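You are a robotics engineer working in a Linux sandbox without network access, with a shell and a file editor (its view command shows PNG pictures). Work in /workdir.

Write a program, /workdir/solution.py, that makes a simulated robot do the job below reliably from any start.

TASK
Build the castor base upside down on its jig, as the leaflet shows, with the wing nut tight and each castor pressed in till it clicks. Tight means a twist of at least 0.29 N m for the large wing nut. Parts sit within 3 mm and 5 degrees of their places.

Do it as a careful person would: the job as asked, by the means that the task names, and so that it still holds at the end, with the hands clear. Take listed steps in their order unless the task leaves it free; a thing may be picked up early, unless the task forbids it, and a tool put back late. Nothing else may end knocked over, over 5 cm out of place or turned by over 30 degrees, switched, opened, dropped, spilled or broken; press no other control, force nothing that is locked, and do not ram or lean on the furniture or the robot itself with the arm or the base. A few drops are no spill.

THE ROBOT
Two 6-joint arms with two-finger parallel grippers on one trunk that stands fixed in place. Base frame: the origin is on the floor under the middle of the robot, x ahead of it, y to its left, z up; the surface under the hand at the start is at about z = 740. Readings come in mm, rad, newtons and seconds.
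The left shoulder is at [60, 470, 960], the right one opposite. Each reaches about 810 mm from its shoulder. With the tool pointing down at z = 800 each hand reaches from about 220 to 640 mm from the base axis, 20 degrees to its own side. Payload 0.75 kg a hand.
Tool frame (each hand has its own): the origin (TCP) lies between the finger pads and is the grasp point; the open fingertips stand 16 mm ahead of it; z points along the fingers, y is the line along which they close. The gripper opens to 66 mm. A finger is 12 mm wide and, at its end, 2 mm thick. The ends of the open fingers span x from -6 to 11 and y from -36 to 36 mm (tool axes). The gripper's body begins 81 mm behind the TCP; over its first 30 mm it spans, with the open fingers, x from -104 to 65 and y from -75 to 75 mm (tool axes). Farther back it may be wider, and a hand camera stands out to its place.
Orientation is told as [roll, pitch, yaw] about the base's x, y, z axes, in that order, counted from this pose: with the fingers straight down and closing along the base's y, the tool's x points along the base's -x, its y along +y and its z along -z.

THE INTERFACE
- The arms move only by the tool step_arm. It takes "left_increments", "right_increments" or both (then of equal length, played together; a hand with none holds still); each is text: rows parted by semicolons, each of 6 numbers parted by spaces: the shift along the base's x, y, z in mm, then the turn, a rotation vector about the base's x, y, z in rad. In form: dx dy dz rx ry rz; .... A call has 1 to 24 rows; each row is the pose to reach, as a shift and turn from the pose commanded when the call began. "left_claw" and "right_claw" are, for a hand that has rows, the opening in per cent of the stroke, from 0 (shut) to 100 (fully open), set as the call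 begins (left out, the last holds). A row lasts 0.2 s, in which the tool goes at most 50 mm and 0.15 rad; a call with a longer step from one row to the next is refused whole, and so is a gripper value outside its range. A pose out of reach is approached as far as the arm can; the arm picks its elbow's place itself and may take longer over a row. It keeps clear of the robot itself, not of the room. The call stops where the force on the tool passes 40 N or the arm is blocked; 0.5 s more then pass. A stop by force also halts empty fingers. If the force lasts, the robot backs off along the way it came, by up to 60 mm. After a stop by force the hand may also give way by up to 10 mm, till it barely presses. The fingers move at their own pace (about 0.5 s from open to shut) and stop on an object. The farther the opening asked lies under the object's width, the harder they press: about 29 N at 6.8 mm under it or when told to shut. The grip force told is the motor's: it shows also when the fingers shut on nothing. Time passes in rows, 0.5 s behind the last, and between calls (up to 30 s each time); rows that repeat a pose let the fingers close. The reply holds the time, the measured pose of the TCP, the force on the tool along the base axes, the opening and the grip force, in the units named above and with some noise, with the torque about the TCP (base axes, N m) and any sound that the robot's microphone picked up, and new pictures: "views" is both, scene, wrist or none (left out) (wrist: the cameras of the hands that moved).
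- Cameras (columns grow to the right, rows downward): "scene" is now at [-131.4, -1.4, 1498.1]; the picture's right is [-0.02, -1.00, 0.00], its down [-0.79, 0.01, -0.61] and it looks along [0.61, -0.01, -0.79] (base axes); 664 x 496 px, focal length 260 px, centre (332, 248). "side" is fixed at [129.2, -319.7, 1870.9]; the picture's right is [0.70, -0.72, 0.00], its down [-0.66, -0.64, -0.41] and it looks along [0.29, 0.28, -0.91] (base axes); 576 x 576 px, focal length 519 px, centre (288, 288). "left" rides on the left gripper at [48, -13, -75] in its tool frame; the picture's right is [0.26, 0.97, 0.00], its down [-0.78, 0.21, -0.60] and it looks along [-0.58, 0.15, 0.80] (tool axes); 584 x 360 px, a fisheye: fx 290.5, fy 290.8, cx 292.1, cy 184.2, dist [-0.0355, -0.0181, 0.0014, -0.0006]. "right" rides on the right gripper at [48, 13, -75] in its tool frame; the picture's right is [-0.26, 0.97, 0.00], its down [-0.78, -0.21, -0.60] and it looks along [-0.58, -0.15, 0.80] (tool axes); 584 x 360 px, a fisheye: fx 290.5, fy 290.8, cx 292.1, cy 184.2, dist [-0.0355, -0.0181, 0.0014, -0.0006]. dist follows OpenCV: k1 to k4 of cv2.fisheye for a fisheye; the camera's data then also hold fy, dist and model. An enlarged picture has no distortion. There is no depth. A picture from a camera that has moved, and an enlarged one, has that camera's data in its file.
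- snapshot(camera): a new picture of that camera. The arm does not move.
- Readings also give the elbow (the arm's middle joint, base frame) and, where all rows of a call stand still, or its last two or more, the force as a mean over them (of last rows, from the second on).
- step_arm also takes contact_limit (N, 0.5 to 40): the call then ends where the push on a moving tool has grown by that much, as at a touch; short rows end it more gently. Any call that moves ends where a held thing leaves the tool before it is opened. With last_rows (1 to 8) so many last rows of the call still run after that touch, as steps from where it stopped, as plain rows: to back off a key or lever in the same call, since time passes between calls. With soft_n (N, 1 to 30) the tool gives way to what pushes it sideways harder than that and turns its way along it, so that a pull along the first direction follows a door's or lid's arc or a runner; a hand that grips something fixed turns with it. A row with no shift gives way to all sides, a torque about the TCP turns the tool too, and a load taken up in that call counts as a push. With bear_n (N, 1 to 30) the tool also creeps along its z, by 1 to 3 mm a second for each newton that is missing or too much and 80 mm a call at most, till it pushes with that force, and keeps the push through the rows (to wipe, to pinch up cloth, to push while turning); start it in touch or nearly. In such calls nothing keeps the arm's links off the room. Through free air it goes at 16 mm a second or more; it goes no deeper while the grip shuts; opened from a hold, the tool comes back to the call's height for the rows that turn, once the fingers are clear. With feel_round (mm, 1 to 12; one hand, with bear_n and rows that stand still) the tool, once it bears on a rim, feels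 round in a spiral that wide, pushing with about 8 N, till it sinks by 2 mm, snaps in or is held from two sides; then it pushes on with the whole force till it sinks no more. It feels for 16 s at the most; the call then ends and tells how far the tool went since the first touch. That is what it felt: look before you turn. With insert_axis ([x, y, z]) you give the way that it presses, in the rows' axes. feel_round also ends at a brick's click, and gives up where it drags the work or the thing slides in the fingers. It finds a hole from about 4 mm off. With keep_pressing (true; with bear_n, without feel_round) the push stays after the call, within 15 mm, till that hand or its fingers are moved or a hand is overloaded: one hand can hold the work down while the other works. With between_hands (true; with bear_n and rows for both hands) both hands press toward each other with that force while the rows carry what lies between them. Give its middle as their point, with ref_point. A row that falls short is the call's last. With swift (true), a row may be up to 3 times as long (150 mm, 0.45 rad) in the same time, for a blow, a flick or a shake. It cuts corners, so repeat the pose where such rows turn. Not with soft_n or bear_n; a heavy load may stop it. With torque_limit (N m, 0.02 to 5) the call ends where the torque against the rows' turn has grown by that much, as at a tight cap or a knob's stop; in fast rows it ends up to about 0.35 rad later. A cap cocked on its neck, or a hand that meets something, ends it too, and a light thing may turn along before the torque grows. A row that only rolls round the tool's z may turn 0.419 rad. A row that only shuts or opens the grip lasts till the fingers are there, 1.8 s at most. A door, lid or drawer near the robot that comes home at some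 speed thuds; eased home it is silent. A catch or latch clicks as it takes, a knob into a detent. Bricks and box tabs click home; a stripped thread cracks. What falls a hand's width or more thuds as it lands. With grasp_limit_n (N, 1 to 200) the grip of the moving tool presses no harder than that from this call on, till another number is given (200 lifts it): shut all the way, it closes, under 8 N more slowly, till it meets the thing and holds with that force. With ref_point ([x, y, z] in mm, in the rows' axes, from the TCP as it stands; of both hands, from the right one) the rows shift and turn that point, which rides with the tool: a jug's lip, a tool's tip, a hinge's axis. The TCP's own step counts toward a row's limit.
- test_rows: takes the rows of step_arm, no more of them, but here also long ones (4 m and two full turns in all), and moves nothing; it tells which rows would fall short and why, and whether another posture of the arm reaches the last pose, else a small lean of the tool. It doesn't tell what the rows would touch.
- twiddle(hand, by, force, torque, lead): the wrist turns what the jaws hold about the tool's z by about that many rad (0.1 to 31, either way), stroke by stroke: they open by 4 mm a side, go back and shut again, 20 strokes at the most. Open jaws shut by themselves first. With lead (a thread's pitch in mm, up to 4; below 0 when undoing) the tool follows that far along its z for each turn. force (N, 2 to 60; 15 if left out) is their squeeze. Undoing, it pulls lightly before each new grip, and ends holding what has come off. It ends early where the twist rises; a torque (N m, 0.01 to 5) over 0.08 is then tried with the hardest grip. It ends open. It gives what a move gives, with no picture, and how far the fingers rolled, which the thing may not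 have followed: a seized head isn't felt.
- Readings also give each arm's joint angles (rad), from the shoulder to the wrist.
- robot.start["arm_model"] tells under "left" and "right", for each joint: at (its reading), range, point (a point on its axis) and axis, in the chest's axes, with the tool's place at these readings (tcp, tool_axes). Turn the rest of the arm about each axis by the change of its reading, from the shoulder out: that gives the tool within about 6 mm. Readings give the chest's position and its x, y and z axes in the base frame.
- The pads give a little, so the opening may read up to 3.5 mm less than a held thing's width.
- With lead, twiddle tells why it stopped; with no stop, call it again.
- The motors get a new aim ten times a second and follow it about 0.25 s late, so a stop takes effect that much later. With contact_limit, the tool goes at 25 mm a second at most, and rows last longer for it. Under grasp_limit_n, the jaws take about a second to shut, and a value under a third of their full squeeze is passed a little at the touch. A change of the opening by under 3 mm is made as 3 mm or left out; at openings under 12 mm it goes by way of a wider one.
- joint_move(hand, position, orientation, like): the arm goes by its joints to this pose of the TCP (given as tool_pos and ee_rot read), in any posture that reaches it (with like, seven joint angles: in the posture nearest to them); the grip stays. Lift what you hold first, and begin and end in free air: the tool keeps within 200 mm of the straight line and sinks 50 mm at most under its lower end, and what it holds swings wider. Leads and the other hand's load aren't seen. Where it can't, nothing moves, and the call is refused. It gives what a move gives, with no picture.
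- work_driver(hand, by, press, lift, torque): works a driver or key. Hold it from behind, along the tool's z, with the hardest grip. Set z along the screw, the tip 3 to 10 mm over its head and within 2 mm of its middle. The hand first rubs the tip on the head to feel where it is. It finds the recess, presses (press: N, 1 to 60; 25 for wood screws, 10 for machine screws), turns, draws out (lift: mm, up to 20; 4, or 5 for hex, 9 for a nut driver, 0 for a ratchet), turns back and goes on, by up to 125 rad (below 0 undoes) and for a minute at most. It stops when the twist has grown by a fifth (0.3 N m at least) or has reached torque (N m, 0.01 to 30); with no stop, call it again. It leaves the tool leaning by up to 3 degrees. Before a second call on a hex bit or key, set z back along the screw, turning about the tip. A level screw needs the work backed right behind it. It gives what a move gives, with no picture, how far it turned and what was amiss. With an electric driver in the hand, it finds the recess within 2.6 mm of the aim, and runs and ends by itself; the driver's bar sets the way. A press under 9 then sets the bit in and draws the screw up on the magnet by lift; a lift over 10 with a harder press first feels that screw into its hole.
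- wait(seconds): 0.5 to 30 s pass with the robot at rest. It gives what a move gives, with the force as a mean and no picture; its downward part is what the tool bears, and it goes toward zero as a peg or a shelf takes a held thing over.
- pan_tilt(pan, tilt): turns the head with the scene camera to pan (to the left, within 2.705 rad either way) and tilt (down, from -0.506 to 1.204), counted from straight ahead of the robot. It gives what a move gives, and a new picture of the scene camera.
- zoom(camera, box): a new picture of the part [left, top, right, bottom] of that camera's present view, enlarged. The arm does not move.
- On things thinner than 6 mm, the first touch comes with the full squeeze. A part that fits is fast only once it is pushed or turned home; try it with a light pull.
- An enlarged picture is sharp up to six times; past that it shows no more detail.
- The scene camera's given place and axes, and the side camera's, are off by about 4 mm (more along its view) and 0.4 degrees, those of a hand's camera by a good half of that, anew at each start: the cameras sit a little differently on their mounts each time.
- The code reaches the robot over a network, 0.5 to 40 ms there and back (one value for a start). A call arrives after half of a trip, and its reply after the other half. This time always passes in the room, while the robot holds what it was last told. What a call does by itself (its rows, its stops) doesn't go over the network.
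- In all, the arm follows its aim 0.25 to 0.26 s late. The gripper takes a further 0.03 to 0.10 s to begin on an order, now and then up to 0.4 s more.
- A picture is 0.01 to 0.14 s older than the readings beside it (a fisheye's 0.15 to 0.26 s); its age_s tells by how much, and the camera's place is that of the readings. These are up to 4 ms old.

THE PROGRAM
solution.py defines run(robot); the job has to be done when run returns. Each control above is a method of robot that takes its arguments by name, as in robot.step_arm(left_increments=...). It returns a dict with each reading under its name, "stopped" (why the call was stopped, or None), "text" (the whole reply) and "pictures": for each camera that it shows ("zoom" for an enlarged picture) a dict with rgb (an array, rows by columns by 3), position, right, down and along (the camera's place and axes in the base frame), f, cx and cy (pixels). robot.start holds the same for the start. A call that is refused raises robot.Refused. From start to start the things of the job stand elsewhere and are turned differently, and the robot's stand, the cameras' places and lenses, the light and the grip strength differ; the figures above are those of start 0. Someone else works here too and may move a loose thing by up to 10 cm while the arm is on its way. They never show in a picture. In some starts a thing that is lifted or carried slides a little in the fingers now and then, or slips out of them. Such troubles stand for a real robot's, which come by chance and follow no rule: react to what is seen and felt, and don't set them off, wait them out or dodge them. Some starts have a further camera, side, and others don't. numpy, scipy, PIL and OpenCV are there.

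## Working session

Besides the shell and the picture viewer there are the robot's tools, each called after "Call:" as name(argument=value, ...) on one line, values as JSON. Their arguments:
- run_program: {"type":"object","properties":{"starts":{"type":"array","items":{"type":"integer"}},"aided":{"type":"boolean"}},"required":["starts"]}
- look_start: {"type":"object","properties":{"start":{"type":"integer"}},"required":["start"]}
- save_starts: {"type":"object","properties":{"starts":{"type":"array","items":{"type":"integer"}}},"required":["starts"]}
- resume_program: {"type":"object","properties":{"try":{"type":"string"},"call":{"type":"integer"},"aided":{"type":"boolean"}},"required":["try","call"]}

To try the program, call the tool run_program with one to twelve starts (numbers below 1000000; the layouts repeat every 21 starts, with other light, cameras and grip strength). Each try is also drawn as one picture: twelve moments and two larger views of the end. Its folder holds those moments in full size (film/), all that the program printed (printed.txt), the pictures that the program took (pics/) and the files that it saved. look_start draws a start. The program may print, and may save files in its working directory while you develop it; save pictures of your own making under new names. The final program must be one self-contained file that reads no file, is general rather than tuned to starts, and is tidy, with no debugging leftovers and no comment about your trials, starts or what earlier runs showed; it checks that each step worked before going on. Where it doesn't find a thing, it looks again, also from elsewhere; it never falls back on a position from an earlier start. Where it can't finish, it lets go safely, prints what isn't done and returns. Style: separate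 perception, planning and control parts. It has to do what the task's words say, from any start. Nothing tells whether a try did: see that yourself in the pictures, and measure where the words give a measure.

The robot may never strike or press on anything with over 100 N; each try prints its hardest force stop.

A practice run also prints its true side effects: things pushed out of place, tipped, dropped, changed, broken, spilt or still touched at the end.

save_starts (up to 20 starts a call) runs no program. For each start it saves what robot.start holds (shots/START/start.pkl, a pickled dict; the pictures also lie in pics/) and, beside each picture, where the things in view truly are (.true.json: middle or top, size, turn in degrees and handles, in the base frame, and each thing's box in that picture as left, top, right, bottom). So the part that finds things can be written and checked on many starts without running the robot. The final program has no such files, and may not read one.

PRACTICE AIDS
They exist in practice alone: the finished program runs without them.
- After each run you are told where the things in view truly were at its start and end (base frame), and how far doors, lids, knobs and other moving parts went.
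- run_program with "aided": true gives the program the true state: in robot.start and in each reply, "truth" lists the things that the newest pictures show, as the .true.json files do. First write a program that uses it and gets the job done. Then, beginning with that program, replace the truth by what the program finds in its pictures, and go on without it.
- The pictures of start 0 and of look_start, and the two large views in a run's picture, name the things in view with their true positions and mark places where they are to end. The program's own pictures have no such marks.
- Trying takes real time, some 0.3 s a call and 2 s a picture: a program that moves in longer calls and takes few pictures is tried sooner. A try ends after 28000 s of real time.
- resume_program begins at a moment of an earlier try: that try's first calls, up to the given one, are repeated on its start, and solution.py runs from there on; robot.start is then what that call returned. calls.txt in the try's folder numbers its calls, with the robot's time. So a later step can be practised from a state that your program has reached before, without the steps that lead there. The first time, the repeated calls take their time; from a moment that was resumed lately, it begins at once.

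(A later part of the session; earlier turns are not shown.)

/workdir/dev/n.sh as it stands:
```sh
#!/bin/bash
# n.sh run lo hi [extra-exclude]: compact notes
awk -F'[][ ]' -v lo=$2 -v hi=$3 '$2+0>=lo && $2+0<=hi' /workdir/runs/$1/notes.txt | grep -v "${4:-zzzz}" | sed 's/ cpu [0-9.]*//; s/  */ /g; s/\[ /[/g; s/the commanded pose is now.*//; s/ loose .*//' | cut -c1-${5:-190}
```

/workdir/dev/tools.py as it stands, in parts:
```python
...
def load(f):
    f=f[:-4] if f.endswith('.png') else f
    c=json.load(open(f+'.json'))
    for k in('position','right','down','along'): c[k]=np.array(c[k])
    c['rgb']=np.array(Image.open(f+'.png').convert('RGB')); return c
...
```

View /workdir/viz/a.png

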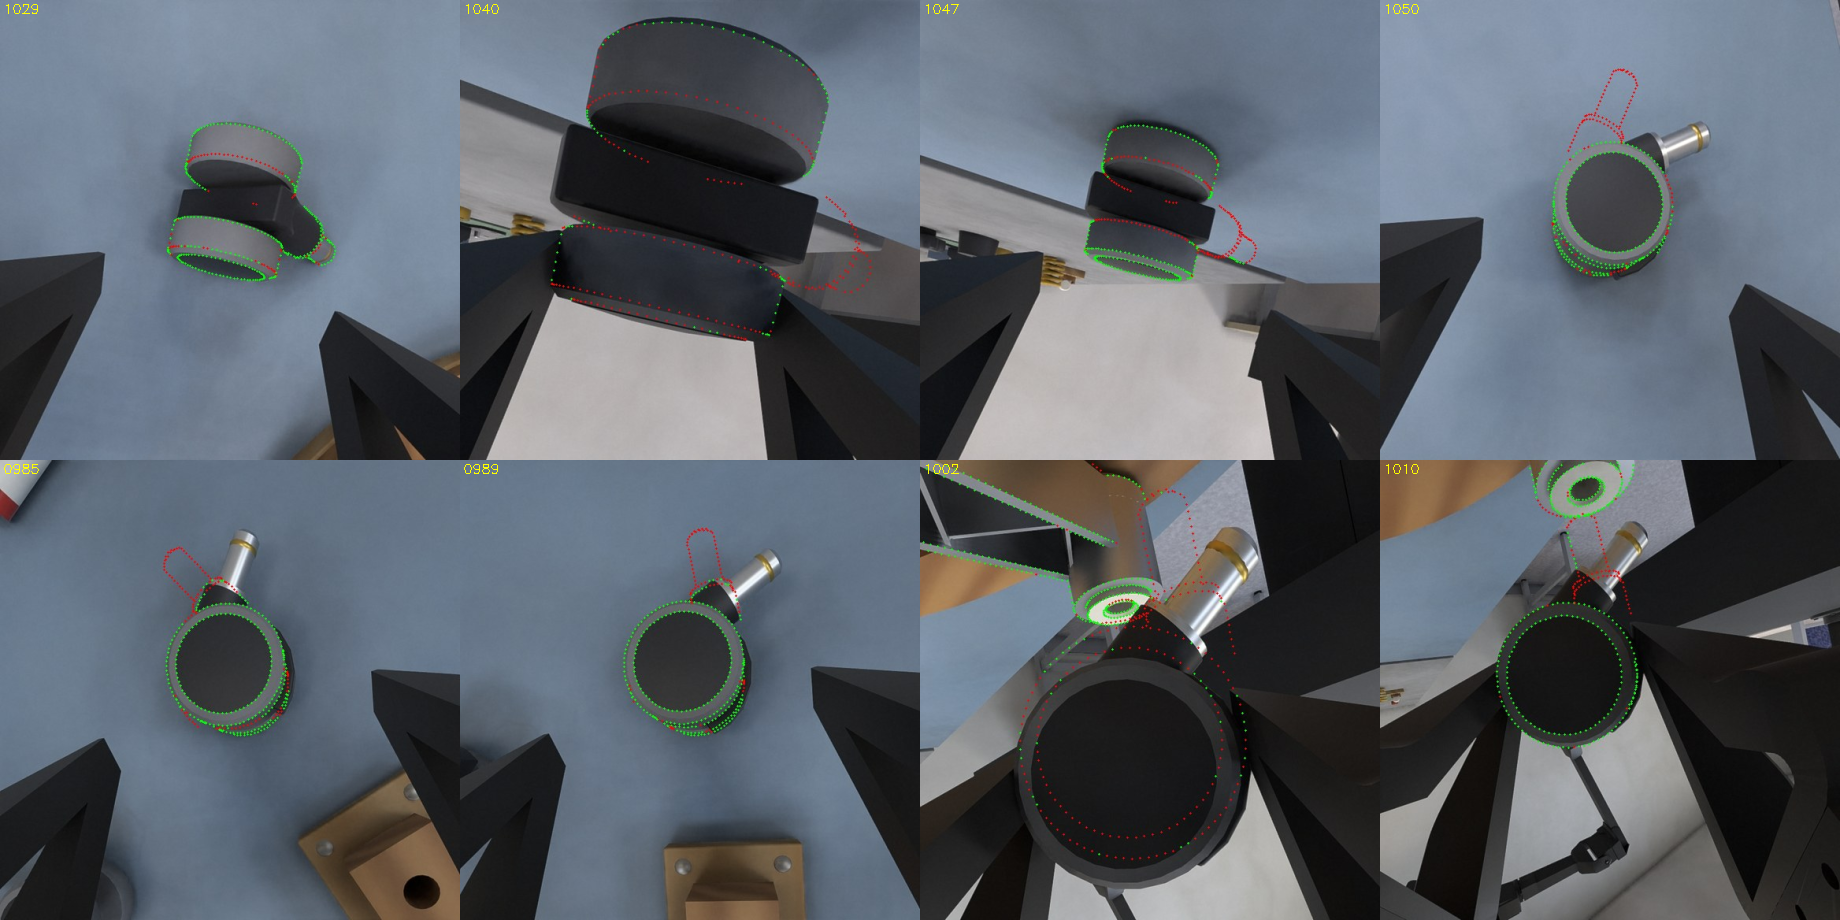

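```bash
cd /workdir; cat src/20_fit.py; cat runs/03[3-8]*/notes.txt | grep " grasp " | sed 's/.*width \([0-9.]*\) of \([0-9.]*\).*/\2 \1/' | python3 -c "
import sys,collections,numpy as np
d=collections.defaultdict(list)
for l in sys.stdin: a,b=map(float,l.split()); d[a].append(b-a)
for a in sorted(d): x=np.sort(d[a]); print(a,len(x),np.round(x[:4],1),np.round(np.median(x),1),np.round(x[-3:],1))"
```

```text
# ======================================================================================
# Perception
# ======================================================================================

class Body:
    """A pose that a fit may adjust, with the spread of its first guess along its own axes."""

    def __init__(self, pose, spread=None, shape=None):
        self.pose, self.guess, self.shape = pose.copy(), pose.copy(), shape
        self.spread = None if spread is None else np.asarray(spread, float)
        if self.spread is not None and self.spread.ndim == 1:
            self.spread = np.diag(self.spread ** 2)
        self.covariance = self.spread
        self.support, self.seen = 0.0, 0
        self.found_from = None      # the camera's place, for a body that a search has found

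    @property
    def evidence(self):
        """How many more of its edge samples found an edge than would by chance."""
        return self.seen * (self.support - 0.35)

    @property
    def centre(self):
        return apply(self.pose, self.shape.middle)


def level_spread(pose, across, up, lean, spin):
    """The covariance, along a pose's own axes, of spreads that are given along the base's."""
    axes = np.kron(np.eye(2), pose[:3, :3].T)
    return axes @ np.diag(np.square([across, across, up, lean, lean, spin])) @ axes.T


class View:
    """A picture without distortion, and the camera that took it."""

    def __init__(self, picture, camera=None):
        self.rgb = np.asarray(picture["rgb"])
        axes = np.c_[picture["right"], picture["down"], picture["along"]]
        self.told = frame(Rotation.from_matrix(axes).as_matrix(), picture["position"])
        self.camera = camera or Body(self.told)
        self.f, self.centre = picture["f"], np.array([picture["cx"], picture["cy"]]) - 0.5
        self.size = np.array(self.rgb.shape[1::-1])
        self.covers = []                    # (shape, pose) of what stands in the way
        self.tensors = {}

    def project(self, points):
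        local = apply(inverse(self.camera.pose), points)
        return local[..., :2] / np.maximum(local[..., 2:], 1.0) * self.f + self.centre

    def on_level(self, pixels, z):
        """Where the rays through these pixels meet a level plane."""
        pixels = np.asarray(pixels, float)
        rays = np.concatenate([(pixels - self.centre) / self.f, np.ones_like(pixels[..., :1])], -1)
        rays = rays @ self.camera.pose[:3, :3].T
        return self.camera.pose[:3, 3] + rays * (z - self.camera.pose[2, 3]) / rays[..., 2:]

    def contains(self, pixels, margin=0):
        return ((pixels >= margin) & (pixels <= self.size - 1 - margin)).all(-1)

    def tensor(self, blur):
        """The products of the colour gradients, relative to the brightness round about."""
        if blur not in self.tensors:
            smooth = cv2.GaussianBlur(self.rgb.astype(np.float32), (0, 0), blur)
            light = cv2.GaussianBlur(smooth.mean(2), (0, 0), 4 + 2 * blur) + 40
            gain = (math.hypot(blur, 0.9) / 8 / light)[..., None]
            gx = cv2.Sobel(smooth, -1, 1, 0) * gain
            gy = cv2.Sobel(smooth, -1, 0, 1) * gain
            self.tensors[blur] = np.dstack([(gx * gx).mean(2), (gx * gy).mean(2), (gy * gy).mean(2)])
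        return self.tensors[blur]

    def contrast(self, pixels, normals, blur):
        """How strong an edge with these normals is at these pixels (samples x places x 2)."""
        tensor = cv2.remap(self.tensor(blur), pixels.astype(np.float32), None, cv2.INTER_LINEAR)
        x, y = normals[:, :1], normals[:, 1:]
        across = tensor[..., 0] * x * x + 2 * tensor[..., 1] * x * y + tensor[..., 2] * y * y
        along = tensor[..., 0] + tensor[..., 2] - across
        return np.sqrt(np.maximum(across - 3 * along, 0))


def hidden(eye, points, covers):
    """Which of the points a convex piece of the covers, (shape, pose) each, hides from the eye."""
    result = np.zeros(len(points), bool)
    for shape, pose in covers:
        back = inverse(pose)
        start = apply(back, eye)
        rays = apply(back, points) - start
        lengths = np.linalg.norm(rays, axis=1)
        for solid in shape.solids:
            to_centre = solid.centre - start
            reach = rays @ to_centre / lengths
            near = np.flatnonzero((to_centre @ to_centre - reach ** 2 < solid.radius ** 2) & ~result)
            if not len(near):
                continue
            height = solid.planes[:, :3] @ start + solid.planes[:, 3] + 0.3
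            rate = rays[near] @ solid.planes[:, :3].T
            cross = -height / np.where(abs(rate) < 1e-9, 1e-9, rate)
            enter = np.where(rate < 0, cross, 0).max(1)
            leave = np.where(rate >= 0, cross, 1).min(1)
            result[near] = enter < np.minimum(leave, 1)
    return result


def visible_edges(view, body, others=()):
    """The edge samples of a body that the view shows: places, tangents (own frame), numbers."""
    eye = view.camera.pose[:3, 3]
    places, tangents, numbers = body.shape.facing(apply(inverse(body.pose), eye))
    world = apply(body.pose, places)
    ahead = (world - eye) @ view.camera.pose[:3, 2] > 10
    keep = np.flatnonzero(ahead & view.contains(view.project(world), 3))
    covers = [(b.shape, b.pose) for b in dict.fromkeys([body, *others])]
    covers += [(s, view.camera.pose @ p if mounted else p) for s, p, mounted in view.covers]
    keep = keep[~hidden(eye, world[keep], covers)]
    return places[keep], tangents[keep], numbers[keep]


def edge_pixels(view, body, places, tangents):
    """Where edge samples lie in the picture, their normals there and their camera coordinates."""
    relative = inverse(view.camera.pose) @ body.pose
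    local = apply(relative, places)
    along = tangents @ relative[:3, :3].T
    flat = local[:, :2] / local[:, 2:]
    way = unit(along[:, :2] - flat * along[:, 2:])
    return flat * view.f + view.centre, np.c_[-way[:, 1], way[:, 0]], local


FAINT = 0.018       # the contrast at which an edge counts half


def match_edges(view, pixels, normals, width):
    """The offset of the picture's edge from each sample along its normal, and its trust."""
    blur = 0.7 if width < 3 else 1.2
    steps = np.arange(-math.ceil(2.5 * width) - 1, math.ceil(2.5 * width) + 2.0)
    profile = view.contrast(pixels[:, None] + normals[:, None] * steps[:, None], normals, blur)
    left, middle, right = profile[:, :-2], profile[:, 1:-1], profile[:, 2:]
    peak = (middle > left) & (middle >= right)
    offsets = steps[1:-1] + peak * (left - right) / np.minimum(2 * (left - 2 * middle + right), -1e-9)
    rivals = cv2.dilate(profile, np.ones((1, 7), np.uint8))[:, 1:-1]
    strength = peak * middle ** 2 / (middle ** 2 + FAINT ** 2 + (0.3 * rivals) ** 2)
    weight = strength ** 2 * np.exp(-0.5 * (offsets / width) ** 2)
    total = weight.sum(1)
    return (weight * offsets).sum(1) / np.maximum(total, 1e-9), total / (total + 0.15)


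def fit(sightings, widths=(5, 3, 2, 1.3, 1, 1)):
    """Adjusts the free bodies and cameras till the models' edges lie on the pictures' edges.

    sightings is a list of (view, bodies). Each body is left with its covariance, the number of
    its edge samples that were in sight and the share of them that found an edge.
    """
    bodies = dict.fromkeys(b for view, group in sightings for b in (view.camera, *group))
    free = [b for b in bodies if b.spread is not None]
    slots = {b: slice(6 * i, 6 * i + 6) for i, b in enumerate(free)}
    samples = {}
    for count, width in enumerate(widths):
        normal, pull = np.zeros((6 * len(free),) * 2), np.zeros(6 * len(free))
        for body in free:
            weight = np.linalg.inv(body.spread)
            normal[slots[body], slots[body]] = weight
            pull[slots[body]] = weight @ untwist(inverse(body.pose) @ body.guess)
        trusts = {b: [] for b in bodies}
        for view, group in sightings:
            for body in group:
                if count % 2 == 0:
                    samples[view, body] = visible_edges(view, body, group)
                places, tangents, _ = samples[view, body]
                if not len(places):
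                    continue
                pixels, normals, local = edge_pixels(view, body, places, tangents)
                offsets, trust = match_edges(view, pixels, normals, width)
                trusts[body].append(trust)
                slope = np.c_[normals, -(normals * local[:, :2]).sum(1) / local[:, 2]]
                slope *= view.f / local[:, 2:]
                jacobian = np.zeros((len(places), len(pull)))
                if view.camera in slots:
                    jacobian[:, slots[view.camera]] = np.c_[-slope, np.cross(slope, local)]
                if body in slots:
                    own = slope @ (view.camera.pose[:3, :3].T @ body.pose[:3, :3])
                    jacobian[:, slots[body]] = np.c_[own, np.cross(places, own)]
                weighted = jacobian.T * (trust / (1.5 * width ** 2))
                normal += weighted @ jacobian
                pull += weighted @ offsets
        covariance = np.linalg.inv(normal) if free else normal
        step = covariance @ pull
        for body in free:
            body.pose = body.pose @ twist(step[slots[body]])
            body.covariance = covariance[slots[body], slots[body]]
    for body, parts in trusts.items():
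        body.seen = sum(map(len, parts))
        body.support = float(np.concatenate(parts).mean()) if parts else 0.0


def best_offset(view, bodies, reach):
    """The shift in the picture, up to reach pixels, that lays the bodies' edges best on its edges."""
    found = [edge_pixels(view, b, *visible_edges(view, b, bodies)[:2])[:2] for b in bodies]
    pixels, normals = (np.vstack(part) for part in zip(*found))
    if len(pixels) < 8:
        return np.zeros(2), 0.0
    thin = slice(None, None, 1 + len(pixels) // 300)
    pitch = max(1.5, reach / 14)
    steps = np.arange(-round(reach / pitch), round(reach / pitch) + 1) * pitch
    grid = np.stack(np.meshgrid(steps, steps), -1).reshape(-1, 2)
    contrast = view.contrast(pixels[thin, None] + grid, normals[thin], 1.2 if pitch < 3 else 2.0)
    score = (contrast ** 2 / (contrast ** 2 + (2 * FAINT) ** 2)).mean(0)
    best = np.argmax(score * (1 - 0.15 * (grid ** 2).sum(1) / reach ** 2))
    return grid[best], float(score[best])


def aim_camera(view, bodies, reach):
    """Turns the view's camera so that the bodies fall where the picture shows them."""
    offset, _ = best_offset(view, bodies, reach)
    view.camera.pose = view.camera.pose @ frame(rot(np.array([offset[1], -offset[0], 0]) / view.f))

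4.7 1 [-0.9] -0.9 [-0.9]
23.0 8 [-1.8 -1.7 -1.7 -1.7] -1.7 [-1.6 -1.2 -1. ]
25.0 59 [-1.9 -1.8 -1.8 -1.8] -1.4 [-1. -1. -1.]
30.0 14 [-30.  -21.2 -21.2  -2.3] -2.1 [-1.2 -1.2 -1. ]
32.6 5 [-0.7 -0.7 -0.7 -0.5] -0.7 [-0.7 -0.5 -0.5]
33.9 9 [-1.5 -1.5 -1.5 -1.5] -1.2 [-0.5 -0.5 -0.1]
34.6 63 [-34.6  -0.8  -0.8  -0.8] -0.6 [-0.4 -0.4 -0.4]
40.0 41 [-1.8 -1.8 -1.6 -1.6] -1.5 [-0.4 -0.4 -0.4]
44.4 46 [-4.4 -4.1 -0.4 -0.2] 0.1 [0.3 0.4 0.4]
49.6 2 [-1.  -0.9] -0.9 [-1.  -0.9]
```

```bash
cd /workdir; cat src/31_space.py; python3 - <<'EOF'
import pickle,numpy as np
np.set_printoptions(precision=1,suppress=True,linewidth=200)
L=[l for l in pickle.load(open('runs/038_start53/log.pkl','rb')) if 'reply' in l and 1053<=l['n']<=1060]
for l in L:
    r=l['reply']; print(l['n'],l['name'],r['t'],np.array(r['left_tool_pos']),r['left_grip_width'],r['left_finger_force'],r.get('heard'),r['stopped'])
    a=l['args'].get('left_increments')
    if a and l['n']>=1056: print(np.array([x.split() for x in a.split(';')],float)[:,:3].T)
EOF
```

```text
def box_points(xs, ys, zs):
    """Points on the faces of a box."""
    grid = np.array(list(itertools.product(
        *(np.linspace(low, high, 2 + (high - low) // 20) for low, high in (xs, ys, zs)))))
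    return grid[((grid == grid.min(0)) | (grid == grid.max(0))).any(1)]


FINGER_POINTS = np.array([
    (x, y, TIP[2] - back) for back in (0, 3, 6, 10, 15, 21, 28, 36, 46, 61, 78)
    for x in np.linspace(-1.5 - 0.35 * min(back, 61), 9 + 0.3 * min(back, 61), 3 + back // 20)
    for y in (0.1 * min(back, 61), min(2 + 0.39 * back, 23))])
PALM_POINTS = np.vstack([           # of the right hand: its rail, its two cameras and its wrist
    box_points((-28, 28), (-80, 80), (-112, -75)), box_points((39, 69), (-1, 29), (-98, -67)),
    box_points((-110, -57), (-27, 27), (-138, -92)), box_points((-42, 42), (-42, 42), (-240, -170))[::2]])


def hand_points(chain, *openings):
    """Points all over a hand, in the tool's frame, with the fingers at each of some openings."""
    fingers = [(FINGER_POINTS + EY * opening / 2) * [1, side, 1] for opening in openings for side in (1, -1)]
    return np.vstack([PALM_POINTS * [1, -chain.outward, 1], *fingers])


def look_pose(tool):
    """Where the hand's camera has a good view of what the tool is to grip."""
    return tool @ shift(10, 0, -65)


def view_pose(arm, point, side, rise, distance, roll=0.0):
    """The tool's pose for a wide view of a point: from so far to the side of the arm's own way to it."""
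    sight = np.array([-math.sin(22 * DEG), 0, math.cos(22 * DEG)])
    axes = (rot(EZ * (heading(point - arm.chain.shoulder) + side * DEG)) @ rot(EY * (rise - 68) * DEG)
            @ DOWN @ rot(EZ * roll * DEG))
    return frame(axes, point - axes @ (arm.mount[:3, 3] + sight * distance))


def park_pose(chain):
    """Where a hand is out of the other's way and out of the head's view."""
    return frame(rot(EZ * 0.3 * chain.outward) @ DOWN, (330, 550 * chain.outward, 1080))


class Space:
    """The free room over the work top. What is free at a pose is free all the way up from it."""

    PRICES = {0: 4.0, 2: 2.0, 4: 0.8, 8: 0.25, 12: 0.0}     # of a hand with so many mm round it
    MARGIN, GAP = 12, 20                                    # beside and under a hand on its way
    DETOURS = sorted(itertools.product(np.arange(0, 0.9, 0.04), (0, 0.2, 0.45, 0.7)),
                     key=lambda detour: detour[0] + 0.3 * detour[1])

    def __init__(self, scene, without=(), assembly=True):
        bodies = scene.loose + scene.fixtures + (scene.assembly() if assembly else [])
        self.relief = Relief([body for body in bodies if body not in without], scene.ground)
        self.maps = {}

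    def heights(self, margin):
        if margin not in self.maps:
            self.maps[margin] = self.relief.widened(margin)
        return self.maps[margin]

    def clearance(self, poses, points, margin=MARGIN):
        """How high some points, at each pose, are over whatever is near them."""
        world = apply(poses, points)
        return (world[..., 2] - self.heights(margin)[Relief.cells(world)]).min(-1)

    def crowding(self, poses, points):
        """The price of each pose for the narrowness round some points; infinite where they hit."""
        prices = np.full(len(poses), np.inf)
        for first in range(0, len(poses), 1000):
            world = apply(poses[first:first + 1000], points)
            cells = np.ravel_multi_index(Relief.cells(world), Relief.SIZE)
            for margin, price in self.PRICES.items():
                room = (world[..., 2] - self.heights(margin).take(cells)).min(1)
                prices[first:first + 1000][room > margin / 4] = price
        return prices

    def rate(self, chain, tools, openings, widths, mass):
        """The cost of gripping or letting go at each of some tool poses, coming from above."""
        steep = -tools[:, 2, 2]
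        costs = np.where((steep > 0.45) & (abs(tools[:, 2, 1]) < 0.3), 1 - steep, np.inf)
        able = np.flatnonzero(np.isfinite(costs))
        q = chain.solve(tools[able])
        costs[able] += chain.strain(q, mass)
        for other in (raised(tools[able], 70), look_pose(tools[able])):
            near = chain.solve(other)
            costs[able[~chain.allows(near, 0.04) | (abs(near - q).max(1) > 0.8)]] = np.inf
        jaws = np.broadcast_to(np.c_[openings, widths], (len(tools), 2))
        for pair in np.unique(jaws[np.isfinite(costs)], axis=0):
            able = np.isfinite(costs) & (jaws == pair).all(1)
            costs[able] += self.crowding(tools[able], hand_points(chain, *pair))
        return costs

    def above(self, pose, points, gap=GAP):
        """The pose, raised till the points are clear of everything by a gap."""
        return raised(pose, float(np.clip(gap - self.clearance(pose, points), 0, 110)))

    def climb(self, chain, q, points, mass=0.0):
        """The joint angles on the way up from q, as far as is needed and within reach."""
        pose, path = chain.forward(q), [q]
        rise = self.above(pose, points)[2, 3] - pose[2, 3]
        for height in np.linspace(0, rise, 1 + math.ceil((rise - 2) / 28))[1:]:
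            higher = chain.toward(raised(pose, height), path[-1], mass)
            miss = difference(chain.forward(higher), raised(pose, height))
            if norm(miss[:3]) > 8 or abs(higher - path[-1]).max() > 0.6:
                break
            path.append(higher)
        return path

    def route(self, chain, start, end, points, mass):
        """Joint angles from start to end: up, across as low as is safe, and down; or None."""
        up, down = self.climb(chain, start, points, mass), self.climb(chain, end, points)
        ends = np.array([up[-1], down[-1]])
        spare = np.clip(chain.reserve(up[-1], mass) - 0.1, 0.3, 1.2)       # wherever the shoulder rises
        for margin in (self.MARGIN, 4, 0):
            least = min(self.GAP - 6, self.clearance(chain.forward(ends), points, margin).min() - 4)
            for path in self.crossings(chain, *ends, burdened=spare < 1.2) if least > 0 else ():
                rising = path[:-1][np.diff(path[:, 1]) < 0]
                if (chain.allows(path[1:-1], -0.05).all() and (chain.reserve(rising, mass) > spare).all()
                        and self.clearance(chain.forward(path), points, margin).min() > least):
                    return [*up[1:], *path[3::3], *down[-2::-1]]
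        return None

    def crossings(self, chain, start, end, burdened):
        """The ways across, the lowest first. A burdened arm may first tuck its hand in sideways."""
        for lift, fold in self.DETOURS:
            yield self.arch(chain, start, end, np.array([0, -lift, fold, 0, 0, 0]))
        for side in sorted((1, -1), key=lambda side: -side * start[3]) if burdened else ():
            tucking = start[None]
            for joint, angle in ((2, min(start[2], 0.63)), (3, 1.45 * side), (4, 2.0)):
                goal = np.where(np.arange(6) == joint, angle, tucking[-1])
                tucking = np.r_[tucking, self.arch(chain, tucking[-1], goal, 0)[1:]]
            for lift, fold in self.DETOURS[::3]:
                yield np.r_[tucking, self.arch(chain, tucking[-1], end, np.array([0, -lift, fold, 0, 0, 0]))[1:]]

    @staticmethod
    def arch(chain, start, end, bulge):
        """Joint angles from start to end, with a bulge between: three for each row of a move."""
        def sampled(count):
            share = np.linspace(0, 1, count + 1)[:, None]
            return start + (end - start) * share + bulge * np.minimum(4 * np.minimum(share, 1 - share), 1)
        coarse = sampled(8)
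        poses = chain.reading(coarse)
        steps = np.array([difference(a, b) for a, b in zip(poses[1:], poses)])
        rows = max(np.linalg.norm(steps[:, :3], axis=1).max() / 40, abs(np.diff(coarse, axis=0)).max() / 0.22,
                   np.linalg.norm(steps[:, 3:], axis=1).max() / 0.125) * 8
        return sampled(3 * max(1, math.ceil(rows)))
1053 step_arm 1227.1 [438.2 327.1 766.2] 64.6 0.0 None None
1054 step_arm 1229.1 [439.1 326.6 767.1] 40.3 29.8 None None
1055 step_arm 1230.5 [439.7 326.4 798.8] 40.3 29.7 None None
1056 step_arm 1234.7 [305.8  -3.3 872.9] 40.3 30.0 None None
[[   0.2   -0.4   -1.3   -2.9   -5.    -8.   -11.7  -16.5  -22.2  -29.1  -37.3  -46.7  -57.6  -69.9  -83.7  -99.1 -116.  -134.6]
 [ -14.9  -30.3  -46.3  -62.8  -79.9  -97.6 -115.9 -134.6 -153.8 -173.4 -193.3 -213.4 -233.6 -253.8 -273.9 -293.8 -313.2 -332.2]
 [ -10.6   -9.2   -7.4   -5.2   -2.6    0.5    3.9    7.8   12.    16.6   21.7   27.1   32.9   39.    45.5   52.3   59.4   66.9]]
1057 joint_move 1235.5 [307.   -3.2 872. ] 40.3 30.2 None None
1058 step_arm 1236.3 [307.2  -3.1 872.1] 0.0 20.5 None stopped in row 2 (left hand): the held thing left the tool; the commanded pose is now the measured one
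[[0. 0.]
 [0. 0.]
 [0. 0.]]
1059 joint_move 1237.1 [307.2  -2.9 872.2] 0.0 20.7 thud, thud, thud None
1060 step_arm 1242.1 [ 335.9  548.3 1081.3] 0.0 20.8 None None
[[ 28.8  54.6  77.4  97.1 113.7 127.1 137.5 144.8 149.2 150.8 149.7 146.1 140.3 132.4 122.6 111.3  98.7  85.   70.4  55.3  39.9  24.3]
 [ 27.1  54.9  84.3 114.8 146.2 178.1 210.3 242.3 273.9 304.8 334.8 363.6 390.9 416.7 440.7 462.9 483.1 501.2 517.3 531.3 543.3 553.2]
 [ 18.8  30.7  42.2  53.5  64.5  75.2  85.6  95.7 105.5 115.  124.1 133.  141.5 149.7 157.5 165.  172.2 179.1 185.6 191.8 197.7 203.2]]
```

```bash
cd /workdir; grep -l . runs/*/notes.txt >/dev/null; grep "held thing left\|slipped" runs/03*/notes.txt | grep TROUBLE | cut -c1-230; echo; dev/n.sh 038_start53 195 300 "find_\|sync\|HEARD" 150; echo; dev/n.sh 038_start70 150 250 "find_\|sync\|HEARD" 150
```

```text
runs/035_start24/notes.txt:[175 207s] TROUBLE Stopped the left arm stopped: stopped in row 4 (left hand): the held thing left the tool; the commanded pose is now the measured one ['fit_one', 'carry_out', '_', 'carry_out', '_', 'li
runs/035_start24/notes.txt:[439 480s] TROUBLE Stopped the right arm stopped: stopped in row 10 (right hand): the held thing left the tool; the commanded pose is now the measured one ['fit_one', 'carry_out', '_', 'carry_out', 'seat
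runs/036_start68/notes.txt:[124 124s] TROUBLE Stopped the left arm stopped: stopped in row 1 (left hand): the held thing left the tool; the commanded pose is now the measured one ['fit_one', 'carry_out', '_', 'carry_out', 'seat', 
runs/036_start68/notes.txt:[245 264s] TROUBLE Stopped the left arm stopped: stopped in row 6 (left hand): the held thing left the tool; the commanded pose is now the measured one ['fit_one', 'carry_out', '_', 'carry_out', 'seat', 
runs/038_start53/notes.txt:[1058 1236s] TROUBLE Stopped the left arm stopped: stopped in row 2 (left hand): the held thing left the tool; the commanded pose is now the measured one ['fit_one', 'carry_out', '_', 'carry_out', 'seat'

[196 235s] turned 29.8 -> 36.1
[196 235s] MOVE left leg [442.8 234.3 761.3] cost 2.4 
[203 249s] refine leg s0.78 n445 d[0.2 -0.3 -1. -0.8 0.2 -0.4] 
[203 249s] seated_slot None
[208 254s] grasp 41 tilt 28 q [0.38 0.6 1.82 0.82 0.65 -1.7 ] miss [-0.3 0. 0.7 -0. -0.1 0. ] width 31.9 of 32.6 F [-2.6 1. 4.7]
[209 256s] lift [-0.3 -0.4 33. -0.2 0.3 0.5] res 4.72
[213 260s] look miss [-3.4 -0.7 54.2] rot [-0.4 0.6 2.1] F [0.9 -1.3 -1.7] w 31.9 m 148
[218 264s] look miss [0.6 -0.7 42.5] rot [0.2 -0.1 -1. ] F [-3.1 2. -2.3] w 31.9 m 162
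[224 268s] look miss [-0.8 0.4 41. ] rot [0.1 0.7 -0.4] F [-0.6 0.4 -3.2] w 31.9 m 166
[230 272s] look miss [1.7 -0.4 46.1] rot [0.2 0.2 -0.2] F [3.5 -3.1 -1.1] w 31.9 m 156
[232 274s] look miss [3.6 -3.1 40.6] rot [-1. -0.3 -0.5] F [0.2 -0.4 4.8] w 31.9 m 162
[232 274s] slide
[234 277s] look miss [3.2 -5.6 43.7] rot [-8. -2.9 -0.1] F [7.3 -7. -2.7] w 31.9 m 170
[242 283s] look miss [0. 0.4 44.6] rot [0. -0.5 0.6] F [0.4 -0.9 -1.7] w 31.9 m 177
[244 284s] look miss [-2.4 -1.7 42.5] rot [-7.1 -2.1 0.3] F [-6.9 7.9 3.5] w 31.9 m 170
[244 284s] slide
[244 284s] TROUBLE Trouble a move of the left arm is out of reach ['fit_one', 'carry_out', '_', 'carry_out', 'seat', 'enter', '_', 'slide', 'trace']
[254 300s] release [516. 300. 740.] off [-0.1 0.4 0.2 0.2 0.1 0.2] tilt 13 q [0.37 0.79 1.34 -0.11 1.19 2.64] F [-4.1 1.8 4. ]
[272 308s] overview turned 35.9 fitted 1 missing {}
[272 308s] MOVE left leg [516.2 300.8 760.7] cost 1.3 
[276 316s] refine leg s0.70 n376 d[1.2 -0.7 0.2 0.1 -0.4 0.1] 
[276 316s] seated_slot None
[283 324s] grasp 21 tilt 35 q [0.43 0.97 1.08 -0.3 1.59 2.71] miss [-0.9 0.1 0.4 -0.3 0.5 0.2] width 34.1 of 34.6 F [3. -1.8 0.5]
[284 325s] lift [1.1 1.9 33. 0.5 -0.5 -0.2] res 2.71
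[289 335s] look miss [-1.6 -1.3 59.2] rot [-1.1 -0.1 0.8] F [-2.5 2.2 -2. ] w 34.1 m 100
[295 339s] look miss [0.2 -0.2 42.5] rot [0.2 -0.1 0.3] F [-1.6 1.4 -2.4] w 34.1 m 126
[297 341s] look miss [1. 0.4 38.1] rot [-0.3 -0.4 -0.4] F [-4.1 8. 8.9] w 34.1 m 134
[297 341s] slide
[299 344s] look miss [0.8 0.4 38. ] rot [-0.2 -0.2 -0.2] F [2.9 -2.3 0.7] w 34.1 m 134
[299 344s] slide

[150 166s] look miss [0.8 0.4 44.5] rot [-0.2 -0.2 -2. ] F [-3.3 6.2 -1.6] w 33.8 m 130
[156 170s] look miss [1. 0.7 46.6] rot [-0.8 -0.5 -0.7] F [-2. 5.7 -1.5] w 33.8 m 126
[162 174s] look miss [0.2 0.5 44.2] rot [-0.1 -0. -1. ] F [-2.5 4.3 -2.1] w 33.8 m 131
[164 176s] look miss [0.3 -3.2 40.3] rot [-1.2 -0.4 2.3] F [-9.4 12.9 9.6] w 33.8 m 137
[164 176s] slide
[166 179s] look miss [-0.9 -3.8 40.4] rot [-0.9 -0.4 1.1] F [3. -6. -0.3] w 33.8 m 138
[166 179s] slide
[168 181s] look miss [-0.9 -3.5 40.4] rot [-1.1 -0.2 0.1] F [0.2 -2.9 0.6] w 33.8 m 138
[176 187s] look miss [1.1 0.4 44.8] rot [0.1 -0.1 -0.8] F [1. -0.2 -1.4] w 33.8 m 130
[182 191s] look miss [1.7 -1.8 45.7] rot [-0.7 -0.1 -1.4] F [3. -3.6 -1. ] w 33.8 m 127
[188 195s] look miss [0.9 1. 45.4] rot [-0.2 -0. -2.5] F [-1.3 3.4 -1.7] w 33.8 m 129
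[190 197s] look miss [0.3 -0.2 38.8] rot [-1.8 -2.9 0.1] F [-9.5 12.9 9. ] w 34.2 m 144
[190 197s] slide
[192 199s] look miss [0.1 -0.5 36.4] rot [-5.8 -11.2 -0.4] F [-1.9 1.4 -0.6] w 33.8 m 167
[192 199s] slide
[192 199s] TROUBLE Trouble a move of the left arm is out of reach ['fit_one', 'carry_out', '_', 'carry_out', 'seat', 'enter', '_', 'slide', 'trace']
[202 212s] release [360. 264. 740.] off [-0.4 1.3 0.7 0.4 0.1 -0.2] tilt 12 q [0.59 0.41 2.08 -0.2 0.82 2.5 ] F [-7. 2.9 14. ]
[220 220s] overview turned -63.6 fitted 1 missing {}
[220 220s] MOVE left leg [360.1 264.5 761.2] cost 0.8 
[224 229s] refine leg s0.77 n370 d[-0.5 0.1 -0.3 -0.4 -0.1 -0. ] 
[224 229s] seated_slot None
[228 233s] grasp 19 tilt 27 q [0.69 0.54 1.91 -0.35 1.1 2.68] miss [0.2 -0.4 0. 0.3 0.4 0.3] width 33.8 of 34.6 F [-0.1 -0.6 2.6]
[229 234s] lift [0.5 2.3 30.5 0.3 -0.1 0. ] res 5.94
[233 241s] look miss [2.4 2.6 55.6] rot [0.1 -0.8 -0.7] F [-1.3 2.4 -1.5] w 33.8 m 113
[240 246s] look miss [-0.7 0.1 42.6] rot [-0.1 0.2 -1.4] F [1.7 -2.8 -1.7] w 33.8 m 136
[246 250s] look miss [0.1 1.2 44.4] rot [-0.6 -0.5 -1.2] F [0.1 1.1 -1.5] w 33.8 m 133
```

```bash
cd /workdir; cat src/30_kin.py src/12_fittings.py; grep -n "def castor" -A45 src/11_parts.py
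```

```text
# ======================================================================================
# Planning
# ======================================================================================

class Chain:
    """The kinematics of one arm: waist, shoulder, elbow, forearm roll, wrist pitch and roll.

    Joint angles are always the ones that the motors read; offsets and base say how the arm truly
    stands. The wrist is kept bent to one side, since the arm gets stuck where it is straight.
    Most methods take stacks of angles or poses as well.
    """

    UPPER, FORE, HAND = np.array([59.55, 0.0, 300.0]), 300.0, 199.75
    JOINTS = [0, 1, 3, 4, 5, 6]             # the readings have a seventh, unused, joint
    AXES = np.array([EZ, EY, EY, EZ, EY, EZ])
    CROSS = np.cross(np.eye(3), AXES[:, None])
    SPARE = np.array([0.05, 0.005, 0.25, 0.3, 0.03, 0.12])      # what a plan leaves of each range
    STIFFNESS = np.array([50, 300, 300, 12.5, 115, 8.4])        # N m for each rad
    MASSES = np.array([0.82, 1.12, 0.44])   # kg, as if at the elbow, the wrist and the TCP

    def __init__(self, model, chest):
        self.shoulder = np.array(chest, float).round() + model["point"][1]
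        self.outward = np.sign(self.shoulder[1])
        self.signs = np.where(self.AXES[:, 2] > 0, model["axis"][0][2], 1.0)
        self.stops = np.array(model["range"])[self.JOINTS].T + [[0.004], [-0.004]]
        self.low, self.high = self.stops + [[0.056], [-0.056]]
        self.high[1], self.low[2], self.low[4] = self.stops[1, 1], 0.3, 0.17
        self.offsets, self.base = np.zeros(6), np.eye(4)
        self.strength = 14.0                # the burden (N m) under which the shoulder can just rise

    def links(self, q):
        """The rotation after each joint, and the places of the elbow, the wrist and the TCP."""
        angles = (q * self.signs)[..., None, None]
        own = np.eye(3) + np.sin(angles) * self.CROSS + (1 - np.cos(angles)) * (self.CROSS @ self.CROSS)
        turns = list(itertools.accumulate(np.moveaxis(own, -3, 0), np.matmul))
        elbow = self.shoulder + turns[1] @ self.UPPER
        wrist = elbow + turns[2][..., 2] * self.FORE
        return turns, elbow, wrist, wrist + turns[5][..., 2] * self.HAND

    def reading(self, q):
        """The pose that the robot reads at these joint angles."""
        turns, _, _, tcp = self.links(q)
        return frame(turns[5], tcp)

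    def forward(self, q):
        """The true pose at these joint angles."""
        return self.base @ self.reading(q + self.offsets)

    def jacobian(self, q):
        turns, elbow, wrist, tcp = self.links(q)
        axes = np.einsum("jab,jb->ja", np.array(turns), self.AXES) * self.signs[:, None]
        return np.c_[np.cross(axes, tcp - np.array([self.shoulder] * 2 + [elbow] + [wrist] * 3)), axes].T

    def angles(self, reading):
        """The joint angles, elbow up, at which the robot reads a pose; stretched if it is too far."""
        wrist = reading[..., :3, 3] - reading[..., :3, 2] * self.HAND - self.shoulder
        (x, y, z), upper = np.moveaxis(wrist, -1, 0), norm(self.UPPER)
        cosine = (x * x + y * y + z * z - upper ** 2 - self.FORE ** 2) / (2 * upper * self.FORE)
        bend, crank = np.arccos(np.clip(cosine, -1, 1)), math.atan2(self.UPPER[0], self.UPPER[2])
        waist = np.arctan2(y, x)
        slope = np.arctan2(np.hypot(x, y), z) - np.arctan2(np.sin(bend), upper / self.FORE + np.cos(bend))
        rest = turn(EY, -slope - bend) @ turn(EZ, -waist) @ reading
        return self.signs * np.stack([
            waist, slope - crank, bend + crank, np.arctan2(rest[..., 1, 2], rest[..., 0, 2]),
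            np.arccos(np.clip(rest[..., 2, 2], -1, 1)), np.arctan2(rest[..., 2, 1], -rest[..., 2, 0])], -1)

    def solve(self, pose):
        """The joint angles for a true pose, whether they are within the ranges or not."""
        return self.angles(inverse(self.base) @ pose) - self.offsets

    def allows(self, q, spare=0.0):
        return ((q > self.low + spare) & (q < self.high - spare)).all(-1)

    def burden(self, q, mass):
        """The torque on the shoulder from the weight of the arm and of a mass in its hand."""
        turns, *places = self.links(q)
        levers = ((np.array(places) - self.shoulder) * turns[0][..., 0]).sum(-1)
        return GRAVITY * (self.MASSES + [0, 0, mass]) @ levers

    def reserve(self, q, mass):
        return self.strength - self.burden(q, mass)

    def toward(self, pose, last, mass):
        """The joint angles for a pose, coming from others near them.

        Where a joint is at the end of its range or strength the rest stand in, and the tool leans.
        """
        q, weights = last + wrap(self.solve(pose) - last), np.array([1, 1, 1, 20, 20, 20])
        low, high = np.minimum(self.low - 0.03, last), np.maximum(np.minimum(self.high + 0.03, self.stops[1]), last)
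        low[1] = last[1] if self.reserve(last, mass) < 0 else low[1]
        free = (q >= low) & (q <= high)
        if not free.all():
            q = np.where(free, last, np.clip(q, low, high))
            for _ in range(4):
                slopes = self.jacobian(q) * free * weights[:, None]
                step = np.linalg.lstsq(slopes, difference(pose, self.forward(q)) * weights, rcond=None)[0]
                q = np.clip(q + np.clip(step, -0.3, 0.3), low, high)
        return q

    def strain(self, q, mass=0.0):
        """How ill a posture suits fine work: stretched, twisted, burdened or near the end of a range."""
        room = np.minimum(q - self.low, self.high - q)
        cost = ((np.maximum(1.15 - q[..., 2], 0) / 0.34) ** 2 + (q[..., 3] / 2.2) ** 2
                + (np.maximum(0.7 - q[..., 4], 0) / 0.3) ** 2 + (np.maximum(0.13 - room[..., 1], 0) / 0.07) ** 2
                + ((np.maximum(0.25 - room[..., 4:], 0) / 0.2) ** 2).sum(-1))
        if mass > 0.1:
            cost += np.clip((0.8 - self.reserve(q, mass)) / 0.45, 0, 1.8) ** 2
        return np.where(self.allows(q, self.SPARE), cost, np.inf)


@dataclasses.dataclass
class Fitting:
    """How a kind of part goes in. Heights are those of the part over its seat."""

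    count: int
    seat: np.ndarray            # in the frame of its support
    support: Shape
    entry: float                # where its leading end meets the mouth
    end: float                  # where the hand takes it before letting go
    play: float                 # how far off the middle its leading end may be at the mouth
    bite: float = 4.0           # how far past the mouth it has to go to count as entered
    firm: bool = True           # whether it stays as it is held when it is pushed over the rim
    tip: tuple = (0, 0, 0)      # the leading end, in the part's frame
    spins: int = 24             # in how many turns about its z it may be offered


FITTINGS = {                    # in the leaflet's order
    LEG: Fitting(5, shift(LEG_SEAT, 0, SLOT_FLOOR), HUB, 40, -5, 0.5, tip=(-82, 0, 0), spins=1),
    DISC: Fitting(1, shift(0, 0, HUB_TOP), HUB, STUD_TOP - HUB_TOP, -3, 0.7),
    WASHER: Fitting(1, shift(0, 0, HUB_TOP + DISC_TOP), HUB, STUD_TOP - HUB_TOP - DISC_TOP, 7.5, 0.6, 2, False),
    NUT: Fitting(1, shift(0, 0, STUD_TOP - 1.5), HUB, 2, -4, 0.6, bite=-0.5),
    BUSH: Fitting(5, shift(SOCKET, 0, SOCKET_TOP + FLANGE - BUSH_TOP), LEG, BUSH_TOP - FLANGE, 6, 0.8),
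    CASTOR: Fitting(5, shift(SOCKET, 0, SOCKET_TOP + FLANGE), LEG, STEM, 0, 0.7, tip=(0, 0, -STEM))}


def support_pose(shape, slot):
    """The frame, in the hub's, that the seat of a part in one of the five slots is given in."""
    station = turn(EZ, slot * 72 * DEG)
    return station @ FITTINGS[LEG].seat if FITTINGS[shape].support is LEG else station


def seat_pose(shape, slot):
    return support_pose(shape, slot) @ FITTINGS[shape].seat
86:def castor_shape():
87-    """A castor. Origin: on the stem, under its collar; z: away from the stem's tip; y: the axle."""
88-    castor = Shape(1.5, "castor")
89-    castor.wall(5.02, 1.6 - STEM, 0)
90-    castor.ring(3.4, -STEM, -1)
91-    castor.ring(5.02, 1.6 - STEM, -1)
92-    castor.drum(5.02, 1 - STEM, 0, sides=10)
93-    castor.ring(8.0, 0, -1)
94-    castor.ring(8.0, 1.7)
95-    castor.wall(8.4, 2.2, 14)
96-    castor.drum(8.2, 0, 25, sides=12)
97-    for side in (1, -1):
98-        wheel = shift(AXLE) @ turn(EX, -side * math.pi / 2)
99-        castor.ring(16.07, 21.2, base=wheel)
100-        castor.ring(20, 19.56, base=wheel)
101-        castor.ring(20, 10, -1, base=wheel)
102-        castor.wall(20, 10, 19.56, wheel)
103-        castor.ring(22.7, 5.45, base=wheel, arc=sorted((-0.25 * side, 1.6 * side)))
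104-        castor.drum(20, 10, 19.56, wheel, sides=20)
105-        castor.drum(20, 19.56, 21.2, wheel, 18.5, sides=12)
106-    arc = np.linspace(-0.25, 1.8, 8)
107-    hood = np.r_[np.c_[np.cos(arc), 0 * arc, -np.sin(arc)] * 22.7, [[0, 0, 5]]] + AXLE
108-    castor.solids.append(Solid(np.r_[hood + 5.45 * EY, hood - 5.45 * EY]))
109-    return castor
110-
111-
112-BUSH_TOP, FLANGE = 25.0, 2.7
113-
114-
115-def bush_shape():
116-    """A bush. Origin: the middle of its narrow end; z: toward the flange."""
117-    bush = Shape(1.3, "bush")
118-    bush.ring(12.5, BUSH_TOP)
119-    bush.ring(12.5, BUSH_TOP - FLANGE, -1)
120-    bush.drum(12.5, BUSH_TOP - FLANGE, BUSH_TOP - 1.2, sides=20)        # leaves the chamfer in sight
121-    bush.ring(6.5, BUSH_TOP, outward=-1)
122-    bush.ring(5.3, BUSH_TOP - 1.2, outward=-1)
123-    bush.wall(8.02, 1.8, BUSH_TOP - FLANGE)
124-    bush.ring(8.02, 1.8, -1)
125-    bush.ring(5.3, 0, -1, outward=-1)
126-    bush.drum(8.02, 0.3, BUSH_TOP - FLANGE)
127-    return bush
128-
129-
130-def nut_shape():
131-    """The wing nut. Origin: the middle of its seat; x: along the wings."""
```

```bash
cd /workdir; grep "LOST" runs/03[3-8]*/notes.txt | sed 's/notes.txt//; s/  */ /g' | cut -c1-110; echo; cat runs/03[4-8]*/notes.txt | grep -o "\(refine\|find_load\|find_released\) [a-z ]*  s0\.[0-9]*" | python3 -c "
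import sys,collections,numpy as np
d=collections.defaultdict(list)
for l in sys.stdin: a,b=l.rsplit(' s',1); d[a].append(float(b))
for a in sorted(d): x=np.sort(d[a]); print(a,len(x),x[:8],np.median(x))"
```

```text
runs/035_start34/:[262 308s] refine leg LOST s0.00 n0 d[0. 0. 0. 0. 0. 0.] cpu 0.2
runs/036_start43/:[468 542s] find_released washer LOST s0.00 n0 d[0. 0. 0. 0. 0. 0.] washer LOST s0.00 n0 d[0.
runs/036_start49/:[250 288s] refine leg LOST s0.00 n0 d[0. 0. 0. 0. 0. 0.] cpu 0.2
runs/036_start68/:[328 359s] find_load leg LOST s0.00 n0 d[0. 0. 0. 0. 0. 0.] cpu 0.3
runs/036_start68/:[335 367s] find_released leg LOST s0.00 n0 d[0. 0. 0. 0. 0. 0.] leg s0.77 n339 d[-17.5 4.4 1
runs/036_start68/:[1332 1477s] find_leg leg LOST s0.00 n0 d[0. 0. 0. 0. 0. 0.] cpu 0.2
runs/036_start68/:[1358 1499s] find_leg leg LOST s0.00 n0 d[0. 0. 0. 0. 0. 0.] cpu 0.2
runs/036_start68/:[1392 1530s] find_leg leg LOST s0.00 n0 d[0. 0. 0. 0. 0. 0.] cpu 0.2
runs/038_start52/:[1002 1144s] find_load castor LOST s0.00 n0 d[0. 0. 0. 0. 0. 0.] cpu 0.3
runs/038_start52/:[1029 1173s] find_load castor LOST s0.00 n0 d[0. 0. 0. 0. 0. 0.] cpu 0.3
runs/038_start52/:[1035 1179s] find_released castor LOST s0.00 n0 d[0. 0. 0. 0. 0. 0.] castor s0.51 n312 d[ 18
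runs/038_start53/:[504 593s] find_released leg LOST s0.00 n0 d[0. 0. 0. 0. 0. 0.] leg LOST s0.00 n0 d[0. 0. 0.
runs/038_start53/:[1040 1210s] find_load castor LOST s0.00 n0 d[0. 0. 0. 0. 0. 0.] cpu 0.3
runs/038_start70/:[818 918s] refine bush LOST s0.00 n0 d[0. 0. 0. 0. 0. 0.] cpu 0.2
runs/038_start70/:[1012 1123s] find_support leg LOST s0.00 n0 d[0. 0. 0. 0. 0. 0.] cpu 0.1

find_load bush  164 [0.59 0.6  0.61 0.61 0.61 0.61 0.62 0.62] 0.67
find_load castor  199 [0.55 0.57 0.58 0.59 0.61 0.64 0.65 0.65] 0.75
find_load clamp disc  36 [0.65 0.65 0.67 0.67 0.67 0.68 0.68 0.69] 0.72
find_load leg  417 [0.58 0.69 0.71 0.72 0.72 0.72 0.72 0.72] 0.79
find_load washer  36 [0.71 0.73 0.74 0.74 0.75 0.75 0.75 0.76] 0.78
find_load wing nut  37 [0.67 0.69 0.69 0.69 0.69 0.7  0.71 0.71] 0.72
find_released bush  59 [0.6  0.61 0.64 0.66 0.66 0.66 0.68 0.69] 0.74
find_released castor  75 [0.5  0.59 0.63 0.64 0.66 0.67 0.67 0.67] 0.71
find_released clamp disc  10 [0.69 0.69 0.7  0.7  0.71 0.71 0.72 0.72] 0.71
find_released leg  70 [0.5  0.66 0.69 0.72 0.74 0.77 0.78 0.78] 0.81
find_released washer  9 [0.72 0.75 0.75 0.76 0.76 0.76 0.77 0.79] 0.76
find_released wing nut  11 [0.68 0.69 0.69 0.7  0.71 0.71 0.72 0.74] 0.71
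refine bush  59 [0.68 0.7  0.72 0.72 0.72 0.73 0.73 0.73] 0.76
refine castor  78 [0.52 0.56 0.57 0.59 0.6  0.61 0.63 0.64] 0.7
refine clamp disc  10 [0.75 0.75 0.77 0.79 0.79 0.79 0.79 0.8 ] 0.79
refine leg  77 [0.7  0.71 0.71 0.72 0.73 0.74 0.74 0.74] 0.78
refine washer  15 [0.71 0.75 0.75 0.77 0.77 0.78 0.79 0.79] 0.79
refine wing nut  11 [0.66 0.69 0.7  0.71 0.72 0.73 0.73 0.74] 0.73
```

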